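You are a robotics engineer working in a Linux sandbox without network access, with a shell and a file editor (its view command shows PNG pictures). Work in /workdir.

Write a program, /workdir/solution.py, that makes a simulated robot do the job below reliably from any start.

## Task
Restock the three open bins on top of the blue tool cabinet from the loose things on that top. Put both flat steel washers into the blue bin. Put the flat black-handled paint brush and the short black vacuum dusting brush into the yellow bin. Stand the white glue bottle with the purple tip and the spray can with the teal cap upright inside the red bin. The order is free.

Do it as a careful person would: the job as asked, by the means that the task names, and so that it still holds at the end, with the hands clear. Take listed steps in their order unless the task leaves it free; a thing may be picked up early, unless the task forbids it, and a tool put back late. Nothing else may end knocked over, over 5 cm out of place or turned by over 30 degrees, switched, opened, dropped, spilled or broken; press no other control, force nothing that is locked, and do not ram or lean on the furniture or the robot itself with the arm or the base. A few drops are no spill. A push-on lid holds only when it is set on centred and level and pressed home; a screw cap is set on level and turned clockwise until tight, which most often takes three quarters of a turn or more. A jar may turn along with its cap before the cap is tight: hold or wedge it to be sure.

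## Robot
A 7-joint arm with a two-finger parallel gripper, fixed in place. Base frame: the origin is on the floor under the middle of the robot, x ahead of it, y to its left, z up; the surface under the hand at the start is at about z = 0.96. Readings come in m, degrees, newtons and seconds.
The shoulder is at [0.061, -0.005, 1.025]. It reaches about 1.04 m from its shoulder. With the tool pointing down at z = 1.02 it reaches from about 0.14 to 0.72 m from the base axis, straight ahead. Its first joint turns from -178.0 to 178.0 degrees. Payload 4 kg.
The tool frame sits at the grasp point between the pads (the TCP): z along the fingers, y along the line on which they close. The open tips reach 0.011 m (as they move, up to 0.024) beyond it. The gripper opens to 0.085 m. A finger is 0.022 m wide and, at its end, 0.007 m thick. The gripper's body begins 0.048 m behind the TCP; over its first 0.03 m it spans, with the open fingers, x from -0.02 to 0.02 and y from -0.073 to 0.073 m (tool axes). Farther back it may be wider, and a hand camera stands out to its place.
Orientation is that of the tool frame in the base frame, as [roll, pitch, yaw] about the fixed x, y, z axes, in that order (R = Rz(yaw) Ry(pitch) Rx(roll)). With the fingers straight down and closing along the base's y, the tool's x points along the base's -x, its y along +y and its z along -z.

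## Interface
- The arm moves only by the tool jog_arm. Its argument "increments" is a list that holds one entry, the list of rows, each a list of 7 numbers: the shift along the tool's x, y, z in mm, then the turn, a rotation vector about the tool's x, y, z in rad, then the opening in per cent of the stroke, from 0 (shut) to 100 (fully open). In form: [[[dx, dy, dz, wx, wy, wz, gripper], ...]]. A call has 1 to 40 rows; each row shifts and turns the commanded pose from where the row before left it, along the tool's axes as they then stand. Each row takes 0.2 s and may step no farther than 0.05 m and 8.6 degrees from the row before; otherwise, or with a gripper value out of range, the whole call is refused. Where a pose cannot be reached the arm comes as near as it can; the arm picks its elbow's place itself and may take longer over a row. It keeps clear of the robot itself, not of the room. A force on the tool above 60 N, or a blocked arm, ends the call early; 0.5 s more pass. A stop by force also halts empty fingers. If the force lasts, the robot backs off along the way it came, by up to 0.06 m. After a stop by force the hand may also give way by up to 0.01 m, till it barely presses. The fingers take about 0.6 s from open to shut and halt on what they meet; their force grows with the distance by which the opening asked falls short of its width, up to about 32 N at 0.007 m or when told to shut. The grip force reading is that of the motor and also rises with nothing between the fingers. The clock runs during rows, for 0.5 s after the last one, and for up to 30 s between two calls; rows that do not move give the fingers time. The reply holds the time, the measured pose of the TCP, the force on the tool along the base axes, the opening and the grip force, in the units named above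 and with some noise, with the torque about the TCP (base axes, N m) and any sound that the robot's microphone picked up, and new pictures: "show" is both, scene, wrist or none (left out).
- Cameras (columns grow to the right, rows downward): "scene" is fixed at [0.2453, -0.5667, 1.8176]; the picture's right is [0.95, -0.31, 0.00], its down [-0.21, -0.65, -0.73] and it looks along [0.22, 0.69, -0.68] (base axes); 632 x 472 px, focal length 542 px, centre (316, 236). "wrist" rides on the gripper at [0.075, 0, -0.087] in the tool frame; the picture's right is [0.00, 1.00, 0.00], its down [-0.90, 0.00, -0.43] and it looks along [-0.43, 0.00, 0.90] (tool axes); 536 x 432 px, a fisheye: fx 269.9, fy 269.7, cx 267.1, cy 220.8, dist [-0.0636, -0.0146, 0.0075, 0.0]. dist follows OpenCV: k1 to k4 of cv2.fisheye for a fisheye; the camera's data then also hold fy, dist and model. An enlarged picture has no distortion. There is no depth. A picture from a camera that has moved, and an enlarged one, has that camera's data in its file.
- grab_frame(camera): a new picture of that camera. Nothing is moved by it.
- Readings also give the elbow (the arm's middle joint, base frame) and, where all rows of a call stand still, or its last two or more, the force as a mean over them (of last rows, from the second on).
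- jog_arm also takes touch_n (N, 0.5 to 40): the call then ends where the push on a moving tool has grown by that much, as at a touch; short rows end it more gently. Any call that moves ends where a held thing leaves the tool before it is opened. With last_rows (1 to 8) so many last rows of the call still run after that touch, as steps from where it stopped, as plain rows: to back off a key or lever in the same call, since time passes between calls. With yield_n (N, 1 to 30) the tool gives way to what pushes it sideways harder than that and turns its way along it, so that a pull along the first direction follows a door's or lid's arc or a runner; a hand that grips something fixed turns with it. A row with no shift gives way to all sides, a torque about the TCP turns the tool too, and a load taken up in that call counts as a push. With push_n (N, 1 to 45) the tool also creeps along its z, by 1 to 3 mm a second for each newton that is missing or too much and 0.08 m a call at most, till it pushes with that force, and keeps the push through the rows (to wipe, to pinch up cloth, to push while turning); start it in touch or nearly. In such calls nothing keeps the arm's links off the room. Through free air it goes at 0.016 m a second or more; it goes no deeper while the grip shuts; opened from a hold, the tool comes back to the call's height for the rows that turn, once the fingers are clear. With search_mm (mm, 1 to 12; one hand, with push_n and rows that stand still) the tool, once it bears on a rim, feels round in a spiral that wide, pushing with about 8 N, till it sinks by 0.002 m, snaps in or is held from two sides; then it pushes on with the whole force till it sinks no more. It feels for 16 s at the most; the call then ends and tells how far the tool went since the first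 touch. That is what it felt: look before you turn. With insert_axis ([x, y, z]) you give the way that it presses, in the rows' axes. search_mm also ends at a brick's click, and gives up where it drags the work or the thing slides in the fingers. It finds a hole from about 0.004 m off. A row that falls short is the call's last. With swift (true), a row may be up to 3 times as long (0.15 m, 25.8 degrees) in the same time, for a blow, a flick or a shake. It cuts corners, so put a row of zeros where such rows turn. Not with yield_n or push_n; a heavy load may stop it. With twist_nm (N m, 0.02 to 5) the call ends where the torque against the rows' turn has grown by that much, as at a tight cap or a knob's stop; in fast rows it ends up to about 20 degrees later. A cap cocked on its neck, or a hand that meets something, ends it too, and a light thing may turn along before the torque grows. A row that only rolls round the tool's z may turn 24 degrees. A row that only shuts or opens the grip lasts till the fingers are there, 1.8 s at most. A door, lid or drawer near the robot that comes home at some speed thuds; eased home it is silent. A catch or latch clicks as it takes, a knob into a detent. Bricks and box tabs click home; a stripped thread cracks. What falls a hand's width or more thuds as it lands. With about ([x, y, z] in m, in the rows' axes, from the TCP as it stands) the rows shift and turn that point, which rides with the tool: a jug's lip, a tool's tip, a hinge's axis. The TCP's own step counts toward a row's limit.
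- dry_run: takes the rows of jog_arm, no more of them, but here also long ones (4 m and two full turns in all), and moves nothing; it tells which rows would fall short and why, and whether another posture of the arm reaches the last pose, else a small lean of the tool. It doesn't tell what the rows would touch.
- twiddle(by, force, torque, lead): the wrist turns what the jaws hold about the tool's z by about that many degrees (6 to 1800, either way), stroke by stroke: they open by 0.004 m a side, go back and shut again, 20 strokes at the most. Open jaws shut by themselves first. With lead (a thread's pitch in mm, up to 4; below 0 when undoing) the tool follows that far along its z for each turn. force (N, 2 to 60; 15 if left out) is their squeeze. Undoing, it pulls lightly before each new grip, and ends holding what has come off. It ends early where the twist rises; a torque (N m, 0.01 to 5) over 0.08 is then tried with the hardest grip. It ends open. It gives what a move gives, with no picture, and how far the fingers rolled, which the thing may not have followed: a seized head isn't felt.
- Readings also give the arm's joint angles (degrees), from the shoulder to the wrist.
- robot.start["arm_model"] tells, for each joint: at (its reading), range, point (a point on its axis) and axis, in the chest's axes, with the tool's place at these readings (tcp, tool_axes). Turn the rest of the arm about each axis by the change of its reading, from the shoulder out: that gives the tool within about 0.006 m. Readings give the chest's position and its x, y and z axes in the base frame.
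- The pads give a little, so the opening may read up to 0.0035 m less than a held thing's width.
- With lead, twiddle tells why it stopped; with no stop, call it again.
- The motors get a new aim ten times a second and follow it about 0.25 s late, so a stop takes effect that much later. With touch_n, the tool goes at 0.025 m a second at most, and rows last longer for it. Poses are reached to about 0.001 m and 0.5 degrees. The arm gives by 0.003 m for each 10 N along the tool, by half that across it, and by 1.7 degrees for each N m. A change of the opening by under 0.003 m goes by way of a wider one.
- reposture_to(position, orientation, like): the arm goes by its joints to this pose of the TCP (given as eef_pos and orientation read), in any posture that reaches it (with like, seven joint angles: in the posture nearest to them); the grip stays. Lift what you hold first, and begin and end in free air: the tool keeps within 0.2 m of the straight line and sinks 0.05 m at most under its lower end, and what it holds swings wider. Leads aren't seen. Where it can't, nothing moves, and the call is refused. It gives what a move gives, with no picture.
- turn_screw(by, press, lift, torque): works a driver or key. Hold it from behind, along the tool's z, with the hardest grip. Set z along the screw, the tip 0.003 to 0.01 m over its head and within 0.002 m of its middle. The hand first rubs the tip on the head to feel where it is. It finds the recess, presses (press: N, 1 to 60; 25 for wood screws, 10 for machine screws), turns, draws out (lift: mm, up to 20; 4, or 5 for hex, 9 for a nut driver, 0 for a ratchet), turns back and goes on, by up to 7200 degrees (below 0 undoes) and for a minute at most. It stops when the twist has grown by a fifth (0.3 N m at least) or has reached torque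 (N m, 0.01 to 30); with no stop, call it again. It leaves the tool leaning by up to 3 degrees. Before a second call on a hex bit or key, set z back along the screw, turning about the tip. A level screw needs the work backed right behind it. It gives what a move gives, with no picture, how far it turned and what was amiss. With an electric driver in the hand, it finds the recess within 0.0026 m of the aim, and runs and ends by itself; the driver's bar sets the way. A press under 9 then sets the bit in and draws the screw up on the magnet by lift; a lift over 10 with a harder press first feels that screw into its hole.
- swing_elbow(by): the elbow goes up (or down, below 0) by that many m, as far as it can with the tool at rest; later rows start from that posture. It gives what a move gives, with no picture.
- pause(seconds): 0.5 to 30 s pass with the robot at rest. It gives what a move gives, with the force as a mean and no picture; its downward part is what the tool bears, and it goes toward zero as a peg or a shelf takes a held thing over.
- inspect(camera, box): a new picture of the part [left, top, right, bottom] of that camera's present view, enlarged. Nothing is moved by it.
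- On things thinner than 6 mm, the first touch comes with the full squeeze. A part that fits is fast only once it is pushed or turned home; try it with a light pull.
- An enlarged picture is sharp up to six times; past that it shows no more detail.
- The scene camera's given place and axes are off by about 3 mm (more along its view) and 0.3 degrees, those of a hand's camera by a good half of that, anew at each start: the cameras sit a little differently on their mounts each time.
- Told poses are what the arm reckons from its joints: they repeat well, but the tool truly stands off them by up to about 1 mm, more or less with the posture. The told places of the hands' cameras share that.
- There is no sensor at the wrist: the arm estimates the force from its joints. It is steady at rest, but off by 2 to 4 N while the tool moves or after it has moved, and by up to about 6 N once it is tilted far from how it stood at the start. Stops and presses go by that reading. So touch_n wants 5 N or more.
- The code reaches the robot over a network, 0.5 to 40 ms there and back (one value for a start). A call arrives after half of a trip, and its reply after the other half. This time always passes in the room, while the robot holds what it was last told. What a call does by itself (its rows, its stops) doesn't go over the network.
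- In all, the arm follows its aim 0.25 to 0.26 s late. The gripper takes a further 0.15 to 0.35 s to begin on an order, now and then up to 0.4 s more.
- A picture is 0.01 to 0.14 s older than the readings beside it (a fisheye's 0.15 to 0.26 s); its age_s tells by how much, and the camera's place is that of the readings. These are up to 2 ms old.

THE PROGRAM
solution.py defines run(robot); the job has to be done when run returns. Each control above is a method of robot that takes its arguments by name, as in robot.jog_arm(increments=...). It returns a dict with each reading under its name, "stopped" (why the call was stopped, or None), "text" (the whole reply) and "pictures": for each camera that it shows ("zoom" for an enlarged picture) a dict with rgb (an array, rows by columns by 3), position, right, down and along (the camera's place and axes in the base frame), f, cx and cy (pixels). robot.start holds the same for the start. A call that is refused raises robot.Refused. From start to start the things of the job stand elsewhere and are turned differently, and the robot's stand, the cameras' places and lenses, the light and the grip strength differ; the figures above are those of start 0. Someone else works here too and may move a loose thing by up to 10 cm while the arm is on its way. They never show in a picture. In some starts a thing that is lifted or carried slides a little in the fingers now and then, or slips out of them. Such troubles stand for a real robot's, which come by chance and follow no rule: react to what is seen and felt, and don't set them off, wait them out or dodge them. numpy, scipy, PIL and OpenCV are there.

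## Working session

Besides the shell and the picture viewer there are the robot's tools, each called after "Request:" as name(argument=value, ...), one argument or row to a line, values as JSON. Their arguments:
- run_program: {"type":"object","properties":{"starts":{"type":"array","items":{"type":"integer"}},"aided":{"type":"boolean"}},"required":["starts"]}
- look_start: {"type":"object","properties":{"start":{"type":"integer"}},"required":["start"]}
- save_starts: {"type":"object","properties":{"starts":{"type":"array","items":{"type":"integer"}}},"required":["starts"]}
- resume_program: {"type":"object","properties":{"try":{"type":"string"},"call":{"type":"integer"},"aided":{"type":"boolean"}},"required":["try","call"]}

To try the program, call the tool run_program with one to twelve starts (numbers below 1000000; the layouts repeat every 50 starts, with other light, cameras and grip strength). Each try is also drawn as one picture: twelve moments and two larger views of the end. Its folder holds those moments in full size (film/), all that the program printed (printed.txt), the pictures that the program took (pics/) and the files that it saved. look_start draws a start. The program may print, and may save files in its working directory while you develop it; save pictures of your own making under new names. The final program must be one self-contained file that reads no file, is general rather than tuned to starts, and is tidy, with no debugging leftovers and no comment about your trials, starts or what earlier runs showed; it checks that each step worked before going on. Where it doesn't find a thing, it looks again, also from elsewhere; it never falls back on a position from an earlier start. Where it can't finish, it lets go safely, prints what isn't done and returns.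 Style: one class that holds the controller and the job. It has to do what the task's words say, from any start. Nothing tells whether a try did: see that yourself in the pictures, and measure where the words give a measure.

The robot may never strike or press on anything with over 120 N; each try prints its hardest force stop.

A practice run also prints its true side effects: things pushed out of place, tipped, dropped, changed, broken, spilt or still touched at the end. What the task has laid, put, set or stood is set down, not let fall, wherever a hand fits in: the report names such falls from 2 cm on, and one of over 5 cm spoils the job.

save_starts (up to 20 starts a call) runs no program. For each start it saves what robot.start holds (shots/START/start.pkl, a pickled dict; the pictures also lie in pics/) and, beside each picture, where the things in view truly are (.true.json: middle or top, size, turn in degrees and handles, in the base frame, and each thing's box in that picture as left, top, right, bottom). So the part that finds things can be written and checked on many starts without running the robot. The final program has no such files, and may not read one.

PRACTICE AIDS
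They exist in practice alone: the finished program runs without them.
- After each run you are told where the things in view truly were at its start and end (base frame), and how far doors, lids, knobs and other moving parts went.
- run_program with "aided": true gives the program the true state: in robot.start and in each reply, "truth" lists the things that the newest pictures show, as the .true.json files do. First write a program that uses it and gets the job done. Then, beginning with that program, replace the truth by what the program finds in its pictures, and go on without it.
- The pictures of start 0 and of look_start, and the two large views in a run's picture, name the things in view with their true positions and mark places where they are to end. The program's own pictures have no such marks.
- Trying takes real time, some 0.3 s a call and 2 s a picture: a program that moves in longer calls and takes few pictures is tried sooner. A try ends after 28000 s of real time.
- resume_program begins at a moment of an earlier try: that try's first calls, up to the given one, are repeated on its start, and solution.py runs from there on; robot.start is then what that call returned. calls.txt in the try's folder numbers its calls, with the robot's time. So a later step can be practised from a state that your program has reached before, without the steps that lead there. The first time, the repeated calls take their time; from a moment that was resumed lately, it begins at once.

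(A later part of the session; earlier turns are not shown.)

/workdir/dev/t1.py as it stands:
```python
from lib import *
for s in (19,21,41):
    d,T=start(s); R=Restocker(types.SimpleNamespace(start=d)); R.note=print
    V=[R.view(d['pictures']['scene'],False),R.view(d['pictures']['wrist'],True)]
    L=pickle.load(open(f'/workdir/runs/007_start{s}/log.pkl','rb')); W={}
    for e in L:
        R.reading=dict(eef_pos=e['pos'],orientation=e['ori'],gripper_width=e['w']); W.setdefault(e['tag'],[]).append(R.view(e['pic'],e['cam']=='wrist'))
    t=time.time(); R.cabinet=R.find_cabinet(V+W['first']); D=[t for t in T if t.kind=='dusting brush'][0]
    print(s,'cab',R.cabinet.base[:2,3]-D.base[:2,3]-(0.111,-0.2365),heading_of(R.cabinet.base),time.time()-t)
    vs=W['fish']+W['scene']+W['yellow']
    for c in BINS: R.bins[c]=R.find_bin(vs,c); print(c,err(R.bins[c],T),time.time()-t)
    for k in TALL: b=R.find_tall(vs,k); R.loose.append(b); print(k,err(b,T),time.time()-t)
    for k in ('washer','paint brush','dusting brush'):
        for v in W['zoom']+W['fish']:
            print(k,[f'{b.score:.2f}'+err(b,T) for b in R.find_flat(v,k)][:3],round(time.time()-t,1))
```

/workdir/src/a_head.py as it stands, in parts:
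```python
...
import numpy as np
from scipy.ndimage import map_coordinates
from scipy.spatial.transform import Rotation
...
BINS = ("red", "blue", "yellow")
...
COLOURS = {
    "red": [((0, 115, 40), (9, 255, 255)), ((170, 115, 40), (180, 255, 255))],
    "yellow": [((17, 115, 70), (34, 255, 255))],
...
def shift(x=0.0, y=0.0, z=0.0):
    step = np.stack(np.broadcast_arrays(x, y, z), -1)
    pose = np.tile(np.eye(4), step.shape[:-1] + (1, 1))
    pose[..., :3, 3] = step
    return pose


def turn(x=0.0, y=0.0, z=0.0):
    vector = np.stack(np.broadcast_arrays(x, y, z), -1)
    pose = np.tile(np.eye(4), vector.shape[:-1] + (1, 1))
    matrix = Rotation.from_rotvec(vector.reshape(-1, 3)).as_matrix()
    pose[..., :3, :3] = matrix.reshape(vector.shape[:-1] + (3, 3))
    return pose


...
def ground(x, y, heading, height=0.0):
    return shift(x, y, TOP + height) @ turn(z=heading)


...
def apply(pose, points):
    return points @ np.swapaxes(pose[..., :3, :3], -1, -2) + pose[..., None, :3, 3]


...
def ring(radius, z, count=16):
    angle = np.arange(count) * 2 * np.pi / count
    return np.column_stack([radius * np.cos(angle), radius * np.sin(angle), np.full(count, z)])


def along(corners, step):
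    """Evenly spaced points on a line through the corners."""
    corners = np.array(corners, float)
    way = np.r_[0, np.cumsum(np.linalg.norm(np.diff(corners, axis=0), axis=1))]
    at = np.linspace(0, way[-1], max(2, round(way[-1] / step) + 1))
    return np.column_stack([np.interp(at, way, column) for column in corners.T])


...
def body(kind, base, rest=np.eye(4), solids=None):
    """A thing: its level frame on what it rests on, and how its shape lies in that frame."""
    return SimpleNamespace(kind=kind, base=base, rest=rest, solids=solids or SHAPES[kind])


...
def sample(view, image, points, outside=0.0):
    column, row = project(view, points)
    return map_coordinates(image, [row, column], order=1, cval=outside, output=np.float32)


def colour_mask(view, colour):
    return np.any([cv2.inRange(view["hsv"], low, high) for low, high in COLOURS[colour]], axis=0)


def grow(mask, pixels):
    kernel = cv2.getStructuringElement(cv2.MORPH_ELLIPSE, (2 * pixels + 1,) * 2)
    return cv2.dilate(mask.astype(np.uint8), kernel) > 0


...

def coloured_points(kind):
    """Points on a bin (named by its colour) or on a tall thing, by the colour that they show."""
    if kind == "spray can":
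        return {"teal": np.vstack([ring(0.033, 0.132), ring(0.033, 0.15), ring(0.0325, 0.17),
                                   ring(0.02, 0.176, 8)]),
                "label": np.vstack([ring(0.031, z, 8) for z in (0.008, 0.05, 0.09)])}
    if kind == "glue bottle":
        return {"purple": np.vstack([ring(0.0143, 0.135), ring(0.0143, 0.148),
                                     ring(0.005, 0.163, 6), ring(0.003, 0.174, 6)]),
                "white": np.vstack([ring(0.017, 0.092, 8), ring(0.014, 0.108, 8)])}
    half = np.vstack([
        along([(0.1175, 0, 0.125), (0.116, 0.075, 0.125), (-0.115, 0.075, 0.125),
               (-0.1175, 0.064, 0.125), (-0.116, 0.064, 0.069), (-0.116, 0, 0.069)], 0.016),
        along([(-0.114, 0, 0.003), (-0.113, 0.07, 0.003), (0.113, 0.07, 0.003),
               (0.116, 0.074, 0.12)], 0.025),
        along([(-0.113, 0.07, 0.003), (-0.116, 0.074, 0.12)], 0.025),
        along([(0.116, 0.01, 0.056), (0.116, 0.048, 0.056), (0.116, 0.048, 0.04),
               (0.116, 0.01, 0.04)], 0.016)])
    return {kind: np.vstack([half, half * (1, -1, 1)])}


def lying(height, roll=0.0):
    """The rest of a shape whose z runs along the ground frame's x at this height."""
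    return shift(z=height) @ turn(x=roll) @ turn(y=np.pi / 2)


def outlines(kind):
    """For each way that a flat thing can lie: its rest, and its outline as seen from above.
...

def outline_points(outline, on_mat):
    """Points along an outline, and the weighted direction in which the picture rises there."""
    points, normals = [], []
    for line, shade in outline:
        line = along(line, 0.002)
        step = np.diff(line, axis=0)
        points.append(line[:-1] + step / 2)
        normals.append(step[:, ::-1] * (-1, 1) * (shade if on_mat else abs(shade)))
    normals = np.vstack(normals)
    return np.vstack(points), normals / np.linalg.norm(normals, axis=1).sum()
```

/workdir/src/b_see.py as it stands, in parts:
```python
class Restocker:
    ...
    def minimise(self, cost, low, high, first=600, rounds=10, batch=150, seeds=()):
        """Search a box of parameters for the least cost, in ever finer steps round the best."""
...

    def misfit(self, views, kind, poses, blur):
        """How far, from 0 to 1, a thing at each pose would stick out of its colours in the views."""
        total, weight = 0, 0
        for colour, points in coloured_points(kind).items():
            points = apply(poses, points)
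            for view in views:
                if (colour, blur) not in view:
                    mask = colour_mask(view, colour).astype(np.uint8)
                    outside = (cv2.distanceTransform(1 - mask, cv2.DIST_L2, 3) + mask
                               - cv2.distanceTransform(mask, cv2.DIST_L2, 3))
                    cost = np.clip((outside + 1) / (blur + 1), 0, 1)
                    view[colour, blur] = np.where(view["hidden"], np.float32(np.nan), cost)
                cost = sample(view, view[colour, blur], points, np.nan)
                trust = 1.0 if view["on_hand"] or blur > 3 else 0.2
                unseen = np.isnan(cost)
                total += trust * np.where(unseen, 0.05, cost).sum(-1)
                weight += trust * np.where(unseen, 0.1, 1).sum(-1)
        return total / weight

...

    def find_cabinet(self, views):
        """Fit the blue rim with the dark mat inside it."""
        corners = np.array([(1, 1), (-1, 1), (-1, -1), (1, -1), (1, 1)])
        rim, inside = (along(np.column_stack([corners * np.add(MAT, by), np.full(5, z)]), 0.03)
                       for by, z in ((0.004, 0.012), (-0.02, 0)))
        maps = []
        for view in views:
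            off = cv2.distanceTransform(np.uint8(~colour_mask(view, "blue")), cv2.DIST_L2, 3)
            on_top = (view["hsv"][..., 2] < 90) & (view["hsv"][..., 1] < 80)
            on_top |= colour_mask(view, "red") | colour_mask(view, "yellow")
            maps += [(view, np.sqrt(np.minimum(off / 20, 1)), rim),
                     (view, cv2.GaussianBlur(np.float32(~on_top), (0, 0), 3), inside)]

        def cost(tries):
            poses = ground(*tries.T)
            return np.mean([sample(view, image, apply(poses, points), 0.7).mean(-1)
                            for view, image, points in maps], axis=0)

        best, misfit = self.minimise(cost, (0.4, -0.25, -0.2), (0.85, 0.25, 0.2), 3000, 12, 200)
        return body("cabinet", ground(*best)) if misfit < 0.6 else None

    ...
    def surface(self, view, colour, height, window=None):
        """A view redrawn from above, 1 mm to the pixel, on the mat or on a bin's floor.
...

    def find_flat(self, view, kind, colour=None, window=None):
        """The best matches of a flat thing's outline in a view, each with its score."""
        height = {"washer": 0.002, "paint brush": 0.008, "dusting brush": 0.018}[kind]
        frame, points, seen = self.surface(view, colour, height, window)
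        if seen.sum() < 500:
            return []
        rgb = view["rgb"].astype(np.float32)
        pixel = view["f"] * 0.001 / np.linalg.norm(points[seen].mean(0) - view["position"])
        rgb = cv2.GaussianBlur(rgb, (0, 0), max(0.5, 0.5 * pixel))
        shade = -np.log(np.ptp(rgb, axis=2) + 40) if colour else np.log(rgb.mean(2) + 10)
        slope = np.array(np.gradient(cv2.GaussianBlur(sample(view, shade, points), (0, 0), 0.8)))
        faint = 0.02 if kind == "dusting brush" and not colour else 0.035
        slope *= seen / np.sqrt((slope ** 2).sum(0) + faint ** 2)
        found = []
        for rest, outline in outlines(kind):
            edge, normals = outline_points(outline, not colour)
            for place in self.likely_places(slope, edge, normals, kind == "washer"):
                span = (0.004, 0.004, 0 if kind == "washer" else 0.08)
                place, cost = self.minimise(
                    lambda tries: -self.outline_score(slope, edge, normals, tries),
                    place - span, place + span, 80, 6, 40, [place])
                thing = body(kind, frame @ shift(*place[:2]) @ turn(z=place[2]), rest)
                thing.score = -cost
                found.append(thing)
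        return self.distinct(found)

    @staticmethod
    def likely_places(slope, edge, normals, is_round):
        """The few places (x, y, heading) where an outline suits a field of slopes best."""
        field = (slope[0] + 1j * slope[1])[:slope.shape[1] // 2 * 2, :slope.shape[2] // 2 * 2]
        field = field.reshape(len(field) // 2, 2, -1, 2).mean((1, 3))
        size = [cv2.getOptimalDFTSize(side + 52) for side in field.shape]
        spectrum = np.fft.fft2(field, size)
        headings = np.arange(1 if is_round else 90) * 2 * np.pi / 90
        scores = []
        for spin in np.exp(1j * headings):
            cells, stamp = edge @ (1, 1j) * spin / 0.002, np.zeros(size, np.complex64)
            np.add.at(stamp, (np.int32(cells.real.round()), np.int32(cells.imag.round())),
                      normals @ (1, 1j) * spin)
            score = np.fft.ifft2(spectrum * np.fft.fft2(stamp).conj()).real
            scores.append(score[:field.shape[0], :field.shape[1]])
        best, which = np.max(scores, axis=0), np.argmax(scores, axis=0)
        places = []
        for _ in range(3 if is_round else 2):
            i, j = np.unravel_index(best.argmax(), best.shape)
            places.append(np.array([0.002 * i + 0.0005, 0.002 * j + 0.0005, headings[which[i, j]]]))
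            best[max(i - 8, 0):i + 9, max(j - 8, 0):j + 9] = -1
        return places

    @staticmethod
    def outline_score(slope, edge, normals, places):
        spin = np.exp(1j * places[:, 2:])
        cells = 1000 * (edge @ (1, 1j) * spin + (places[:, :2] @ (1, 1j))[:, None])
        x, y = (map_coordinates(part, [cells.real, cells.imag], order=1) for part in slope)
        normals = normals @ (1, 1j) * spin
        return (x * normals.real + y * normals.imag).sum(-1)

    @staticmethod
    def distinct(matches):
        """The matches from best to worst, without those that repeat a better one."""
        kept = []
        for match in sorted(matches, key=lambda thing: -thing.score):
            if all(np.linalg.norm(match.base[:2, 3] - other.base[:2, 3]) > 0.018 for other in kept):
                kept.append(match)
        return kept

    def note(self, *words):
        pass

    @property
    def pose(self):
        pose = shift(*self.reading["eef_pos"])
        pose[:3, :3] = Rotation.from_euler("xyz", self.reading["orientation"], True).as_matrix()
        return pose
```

View /workdir/dev/v.png

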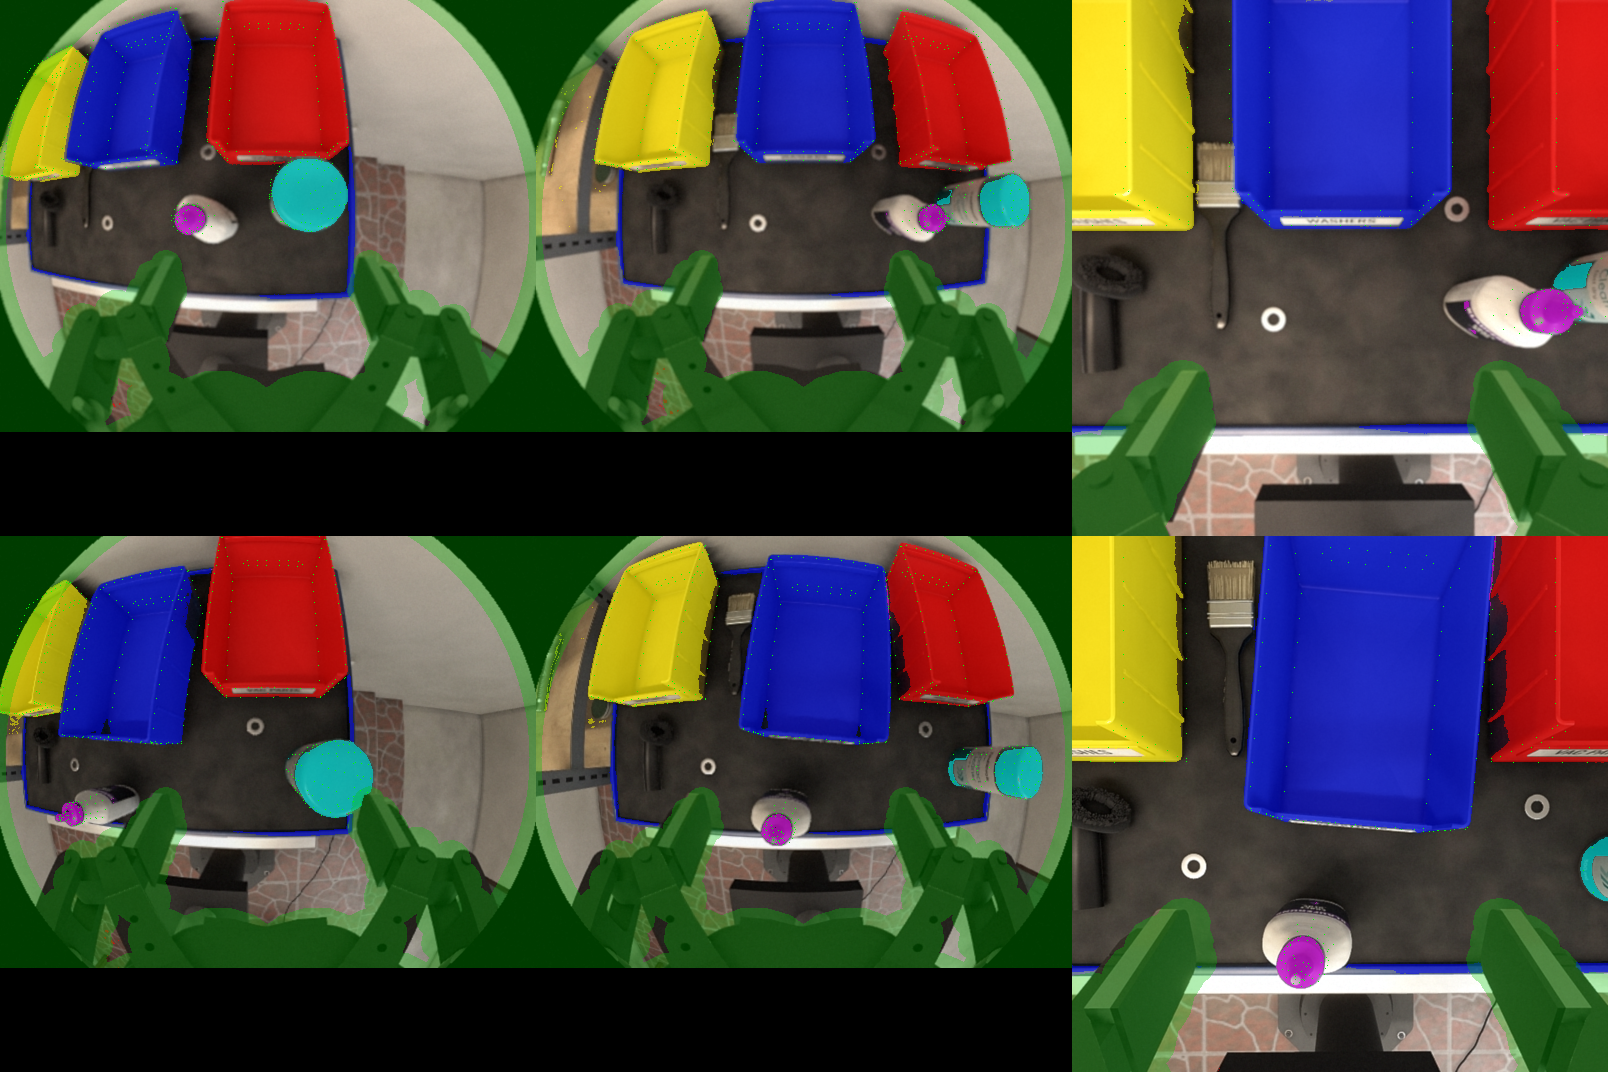

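```bash
cd /workdir/src; python3 - <<'E'
import re
s=open('a_head.py').read()
a=s.index('def coloured_points'); b=s.index('def lying')
s=s[:a]+'''def coloured_parts(kind):
    """The convex parts of a bin (named by its colour) or of a tall thing, by their colour.

    The first colour is the one whose outline shows sharply.
    """
    if kind == "spray can":
        cap = [ring(0.033, z, 30) for z in (0.131, 0.15, 0.17)] + [ring(0.029, 0.1755, 30)]
        return {"teal": [np.vstack(cap)], "label": [ring(0.031, z, 12) for z in (0.008, 0.05, 0.09)]}
    if kind == "glue bottle":
        collar = [ring(0.0143, z, 20) for z in (0.134, 0.141, 0.149)]
        nozzle = [ring(0.007, 0.153, 8), ring(0.005, 0.164, 8), ring(0.003, 0.175, 8)]
        return {"purple": [np.vstack(collar), np.vstack(nozzle)],
                "white": [ring(0.017, 0.092), ring(0.014, 0.108)]}
    high = np.array([(-0.1165, 0.075, 0.125), (0.1165, 0.075, 0.125), (-0.116, 0.073, 0.069)])
    low = np.array([(-0.113, 0.071, 0.001), (0.113, 0.071, 0.001)])
    mirror = np.array((1, -1, 1))
    side = np.array([high[0], high[1], low[1], low[0]])
    walls = [side, side * mirror, [high[1], high[1] * mirror, low[1] * mirror, low[1]],
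             [high[2], high[2] * mirror, low[0] * mirror, low[0]], [*low, *low[::-1] * mirror]]
    return {kind: [along([*wall, wall[0]], 0.006) for wall in walls]}


def contour(eye, parts):
    """Which points of the convex parts lie on their common outline, as seen from the eye."""
    sight = np.vstack(parts).mean(0) - eye
    across = np.linalg.svd(sight[None])[2][1:]
    canvas, drawn = np.zeros((1000, 1000), np.uint8), []
    for part in parts:
        ray = part - eye
        flat = ray @ across.T * (sight @ sight / np.maximum(ray @ sight, 1e-4))[:, None]
        drawn.append(np.int32(np.clip(1500 * flat + 500, 2, 997)))
        cv2.fillConvexPoly(canvas, cv2.convexHull(drawn[-1]), 1)
    canvas = cv2.morphologyEx(canvas, cv2.MORPH_CLOSE, np.ones((9, 9), np.uint8))
    column, row = np.vstack(drawn).T
    return grow(canvas == 0, 1)[row, column]


'''+s[b:]
a=s.index('def outline_points')
s=s[:a]+'''def stencil(outline, on_mat):
    """An outline as weighted points, x + iy: on its edge with their normals, and inside it."""
    edge, normals, fill, tones = [], [], [], []
    grid = np.mgrid[-0.09:0.1:0.004, -0.046:0.05:0.004].reshape(2, -1).T
    for line, shade in outline:
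        weight = shade if on_mat else abs(shade)
        inside = [x + 1j * y for x, y in grid
                  if cv2.pointPolygonTest(np.float32(line), (x, y), True) > 0.001]
        line = along(line, 0.002) @ (1, 1j)
        edge += [*(line[1:] + line[:-1]) / 2]
        normals += [*1j * np.diff(line) * weight]
        fill += inside
        tones += [weight * np.sign((line[:-1].conj() @ line[1:]).imag)] * len(inside)
    return SimpleNamespace(edge=np.array(edge), normals=normals / np.abs(normals).sum(),
                           fill=np.array(fill), tones=tones / np.abs(tones).sum())


'''
s=s.replace('''    return {kind: [along([*wall, wall[0]], 0.006) for wall in walls]}''','''    return {kind: [np.vstack([along([wall[i - 1], wall[i]], 0.012) for i in range(4)])
                   for wall in walls]}''').replace('''    canvas = cv2.morphologyEx(canvas, cv2.MORPH_CLOSE, np.ones((9, 9), np.uint8))
''','')
open('a_head.py','w').write(s)

s=open('b_see.py').read()
a=s.index('    def misfit'); b=s.index('    def find_cabinet')
s=s[:a]+'''    @staticmethod
    def beyond(view, colour, points):
        """By how many pixels points lie outside a colour (inside: below 0; hidden: not a number)."""
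        if colour not in view:
            mask = colour_mask(view, colour).astype(np.uint8)
            gap = (cv2.distanceTransform(1 - mask, cv2.DIST_L2, 3) + mask - 0.5
                   - cv2.distanceTransform(mask, cv2.DIST_L2, 3))
            view[colour] = np.where(view["hidden"], np.float32(np.nan), gap.clip(-99, 99))
        return sample(view, view[colour], points, np.nan)

    def stray(self, views, kind, poses):
        """The share of a thing at each pose that would lie outside its colours in the views."""
        total, weight = 0, 0
        for colour, parts in coloured_parts(kind).items():
            points = apply(poses, np.vstack(parts)[::3])
            for view in views:
                gap = self.beyond(view, colour, points)
                total += np.nan_to_num(np.sqrt(np.clip(gap - 1, 0, 20) / 20), nan=0.06).sum(-1)
                weight += np.where(np.isnan(gap), 0.1, 1).sum(-1)
        return total / weight

    def fit(self, views, kind, middle, span, rest=np.eye(4), first=600):
        """The ground frame within a span of (x, y, heading) that suits a thing's colours best.

        Also gives the misfit: near 0 where its outline is seen there, 1 where it is not.
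        """
        def stray(tries):
            return self.stray(views, kind, ground(*tries.T) @ rest)

        def misfit(tries):
            poses, total, weight = ground(*tries.T) @ rest, 0, 0
            for view, points in zip(views, edges):
                points = apply(poses, points)
                slack = 0.003 if view["on_hand"] else 0.012
                slack = 1 + slack * view["f"] / np.linalg.norm(points[0, 0] - view["position"])
                gap = np.abs(self.beyond(view, colour, points)) / slack
                trust = 1.0 if view["on_hand"] else 0.5
                total += trust * np.nan_to_num(1 - np.exp(-gap ** 2), nan=0.1).sum(-1)
                weight += trust * np.where(np.isnan(gap), 0.1, 1).sum(-1)
            return total / weight + (0 if kind in BINS else stray(tries))

        colour, parts = next(iter(coloured_parts(kind).items()))
        middle, fine = np.array(middle), np.minimum(span, (0.015, 0.015, 0.1))
        if span[0] > fine[0]:
            middle, _ = self.minimise(stray, middle - span, middle + span, first, 8, 100, [middle])
        for reach in (fine, fine / 3):
            placed = [apply(ground(*middle) @ rest, part) for part in parts]
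            edges = [np.vstack(parts)[contour(view["position"], placed)] for view in views]
            middle, cost = self.minimise(misfit, middle - reach, middle + reach, 80, 5, 30, [middle])
        return ground(*middle), cost

'''+s[b:]
a=s.index('    def find_flat'); b=s.index('    @staticmethod\n    def distinct')
s=s[:a]+'''    def find_flat(self, view, kind, colour=None, window=None):
        """The best matches of a flat thing in a view, on the mat or in a bin, each with its score."""
        height = {"washer": 0.002, "paint brush": 0.008, "dusting brush": 0.018}[kind]
        frame, points, seen = self.surface(view, colour, height, window)
        if seen.sum() < 500:
            return []
        pixel = view["f"] * 0.001 / np.linalg.norm(points[seen].mean(0) - view["position"])
        rgb = cv2.GaussianBlur(np.float32(view["rgb"]), (0, 0), max(0.5, 0.5 * pixel))
        shade = -np.log(np.ptp(rgb, axis=2) + 40) if colour else np.log(rgb.mean(2) + 10)
        shade = cv2.GaussianBlur(sample(view, shade, points), (0, 0), 0.8)
        faint = 0.02 if kind == "dusting brush" and not colour else 0.04
        slope = np.tensordot((1, 1j), np.gradient(shade), 1)
        tone = np.tanh((shade - np.median(shade[seen])) / (12 * faint))
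        share = 0 if kind == "washer" else 0.4
        slope *= (1 - share) * seen / np.hypot(np.abs(slope), faint)
        tone *= share * seen
        found = []
        for rest, outline in outlines(kind):
            for place, score in self.matches(slope, tone, stencil(outline, not colour),
                                             1 if kind == "washer" else 72):
                found.append(body(kind, frame @ shift(*place[:2]) @ turn(z=place[2]), rest))
                found[-1].score = score
        return self.distinct(found)

    def matches(self, slope, tone, marks, headings):
        """The few places (x, y, heading) where a stencil suits a drawing's slopes and tones best."""
        def cost(places):
            spin = np.exp(1j * places[:, 2:])
            score = 0
            for image, points, weights in ((slope, marks.edge, marks.normals * spin),
                                           (tone, marks.fill, marks.tones)):
                cells = 1000 * (points * spin + (places[:, :2] @ (1, 1j))[:, None])
                values = map_coordinates(image, [cells.real, cells.imag], order=1)
                score += (values * weights.conj()).real.sum(-1)
            return -score

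        def spectrum(points, weights):
            stamp = np.zeros(size, np.complex64)
            cells = np.round(points / 0.002)
            np.add.at(stamp, (np.int32(cells.real), np.int32(cells.imag)), weights)
            return fft.fft2(stamp).conj()

        rows, columns = len(tone) // 2, len(tone.T) // 2
        size = [fft.next_fast_len(side + 52) for side in (rows, columns)]
        slopes, tones = (fft.fft2(np.complex64(image[:2 * rows, :2 * columns])
                                  .reshape(rows, 2, columns, 2).mean((1, 3)), size)
                         for image in (slope, tone))
        angles = np.arange(headings) * 2 * np.pi / headings
        scores = [fft.ifft2(slopes * spectrum(marks.edge * spin, marks.normals * spin)
                            + tones * spectrum(marks.fill * spin, marks.tones)).real[:rows, :columns]
                  for spin in np.exp(1j * angles)]
        best, which = np.max(scores, axis=0), np.argmax(scores, axis=0)
        span = (0.004, 0.004, 0.08 * (headings > 1))
        for _ in range(3):
            i, j = np.unravel_index(best.argmax(), best.shape)
            best[max(i - 8, 0):i + 9, max(j - 8, 0):j + 9] = -1
            place = np.array([0.002 * i, 0.002 * j, angles[which[i, j]]])
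            place, lowest = self.minimise(cost, place - span, place + span, 80, 6, 30, [place])
            yield place, -lowest

'''+s[b:]
open('b_see.py','w').write(s)
E
sed -i 's/^from scipy.ndimage import map_coordinates/from scipy import fft\nfrom scipy.ndimage import map_coordinates/' a_head.py
sed -i 's/(0, 115, 40), (9, 255, 255)), ((170, 115, 40)/(0, 105, 28), (9, 255, 255)), ((162, 105, 28)/' a_head.py
cd ../dev; python3 t1.py | grep -v -e ^washer -e ^dusting | cut -c1-110
```

```text
19 cab [2.60241383e-03 4.31070653e-05] 0.0018487654520464734 0.35790252685546875
bin red [0.487, 0.758, 0.388, 0.747]
red (-1,1,1) 1.0215716361999512
bin blue [0.475, 0.763, 0.425, 0.758]
blue (-0,-2,0) 1.7190797328948975
bin yellow [0.409, 0.695, 0.283, 0.718]
yellow (-2,-2,1) 2.283102512359619
tall spray can 0.35502283030679976
lying spray can 1.1693972905040626
spray can (-1,-2) 2.67985200881958
tall glue bottle 0.24877361042908788
glue bottle (-1,0) 2.795877456665039
paint brush ['0.24(-87,-288,175)', '0.21(-87,-266,-179)', '0.20(-69,-287,166)'] 3.8
paint brush ['0.44(-3,-8,0)', '0.35(121,-2,180)', '0.31(-97,101,173)'] 4.1
paint brush ['0.37(-88,98,176)', '0.31(-87,130,173)', '0.28(-87,79,180)'] 4.5
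paint brush ['0.32(-86,-24,-176)', '0.31(-37,162,95)', '0.30(-67,-22,-179)'] 4.9
paint brush ['0.42(-2,-13,3)', '0.37(122,8,-179)', '0.29(-87,-19,-176)'] 5.5
paint brush ['0.34(-93,106,165)', '0.30(-86,13,180)', '0.28(-78,127,167)'] 6.0
21 cab [-0.00162935 -0.00043639] -0.0036044284010512987 0.30466556549072266
bin red [0.417, 0.691, 0.353, 0.776]
red (1,0,0) 1.000124216079712
bin blue [0.356, 0.711, 0.461, 0.65]
blue (1,2,-0) 1.6908977031707764
bin yellow [0.499, 0.752, 0.551, 0.748]
yellow (9,44,-3) 2.341402292251587
tall spray can 0.265526483951258
spray can (-0,-3) 2.526559829711914
tall glue bottle 0.25902569365941064
glue bottle (-0,3) 2.677671432495117
paint brush ['0.21(-233,-150,-116)', '0.20(-266,-162,-91)', '0.20(-171,-239,-177)'] 3.9
paint brush ['0.59(5,13,-7)', '0.54(131,6,180)'] 4.4
paint brush ['0.65(4,7,-5)', '0.53(131,0,179)'] 4.8
paint brush ['0.34(-154,112,-113)', '0.32(-199,133,-160)'] 5.3
paint brush ['0.56(5,-5,7)', '0.55(130,6,-180)', '0.55(4,16,-10)'] 5.8
paint brush ['0.66(6,7,-5)', '0.54(132,0,178)', '0.53(7,-11,9)'] 6.3
41 cab [ 0.00023573 -0.00076272] -0.0058822734661917305 0.36238765716552734
bin red [0.359, 0.749, 0.299, 0.744]
red (-1,-220,0) 1.170914649963379
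bin blue [0.364, 0.803, 0.26, 0.748]
blue (-2,-0,0) 1.9938030242919922
bin yellow [0.344, 0.599, 0.381, 0.563]
yellow (-1,3,0) 2.8206770420074463
tall spray can 0.15728449167594194
spray can (-1,-0) 3.0630717277526855
tall glue bottle 0.2793104566528425
glue bottle (-1,-0) 3.270141124725342
paint brush ['0.22(182,-247,174)', '0.21(37,-257,77)', '0.20(141,-240,167)'] 4.7
paint brush ['0.65(0,-4,3)', '0.57(120,37,180)'] 5.3
paint brush ['0.70(-0,-4,2)', '0.56(120,34,179)'] 5.8
paint brush ['0.68(2,-6,7)', '0.55(121,37,178)'] 6.4
paint brush ['0.63(-0,-2,1)', '0.56(120,36,179)'] 7.0
paint brush ['0.59(1,-1,3)', '0.58(120,40,-180)', '0.39(123,20,165)'] 7.6
```

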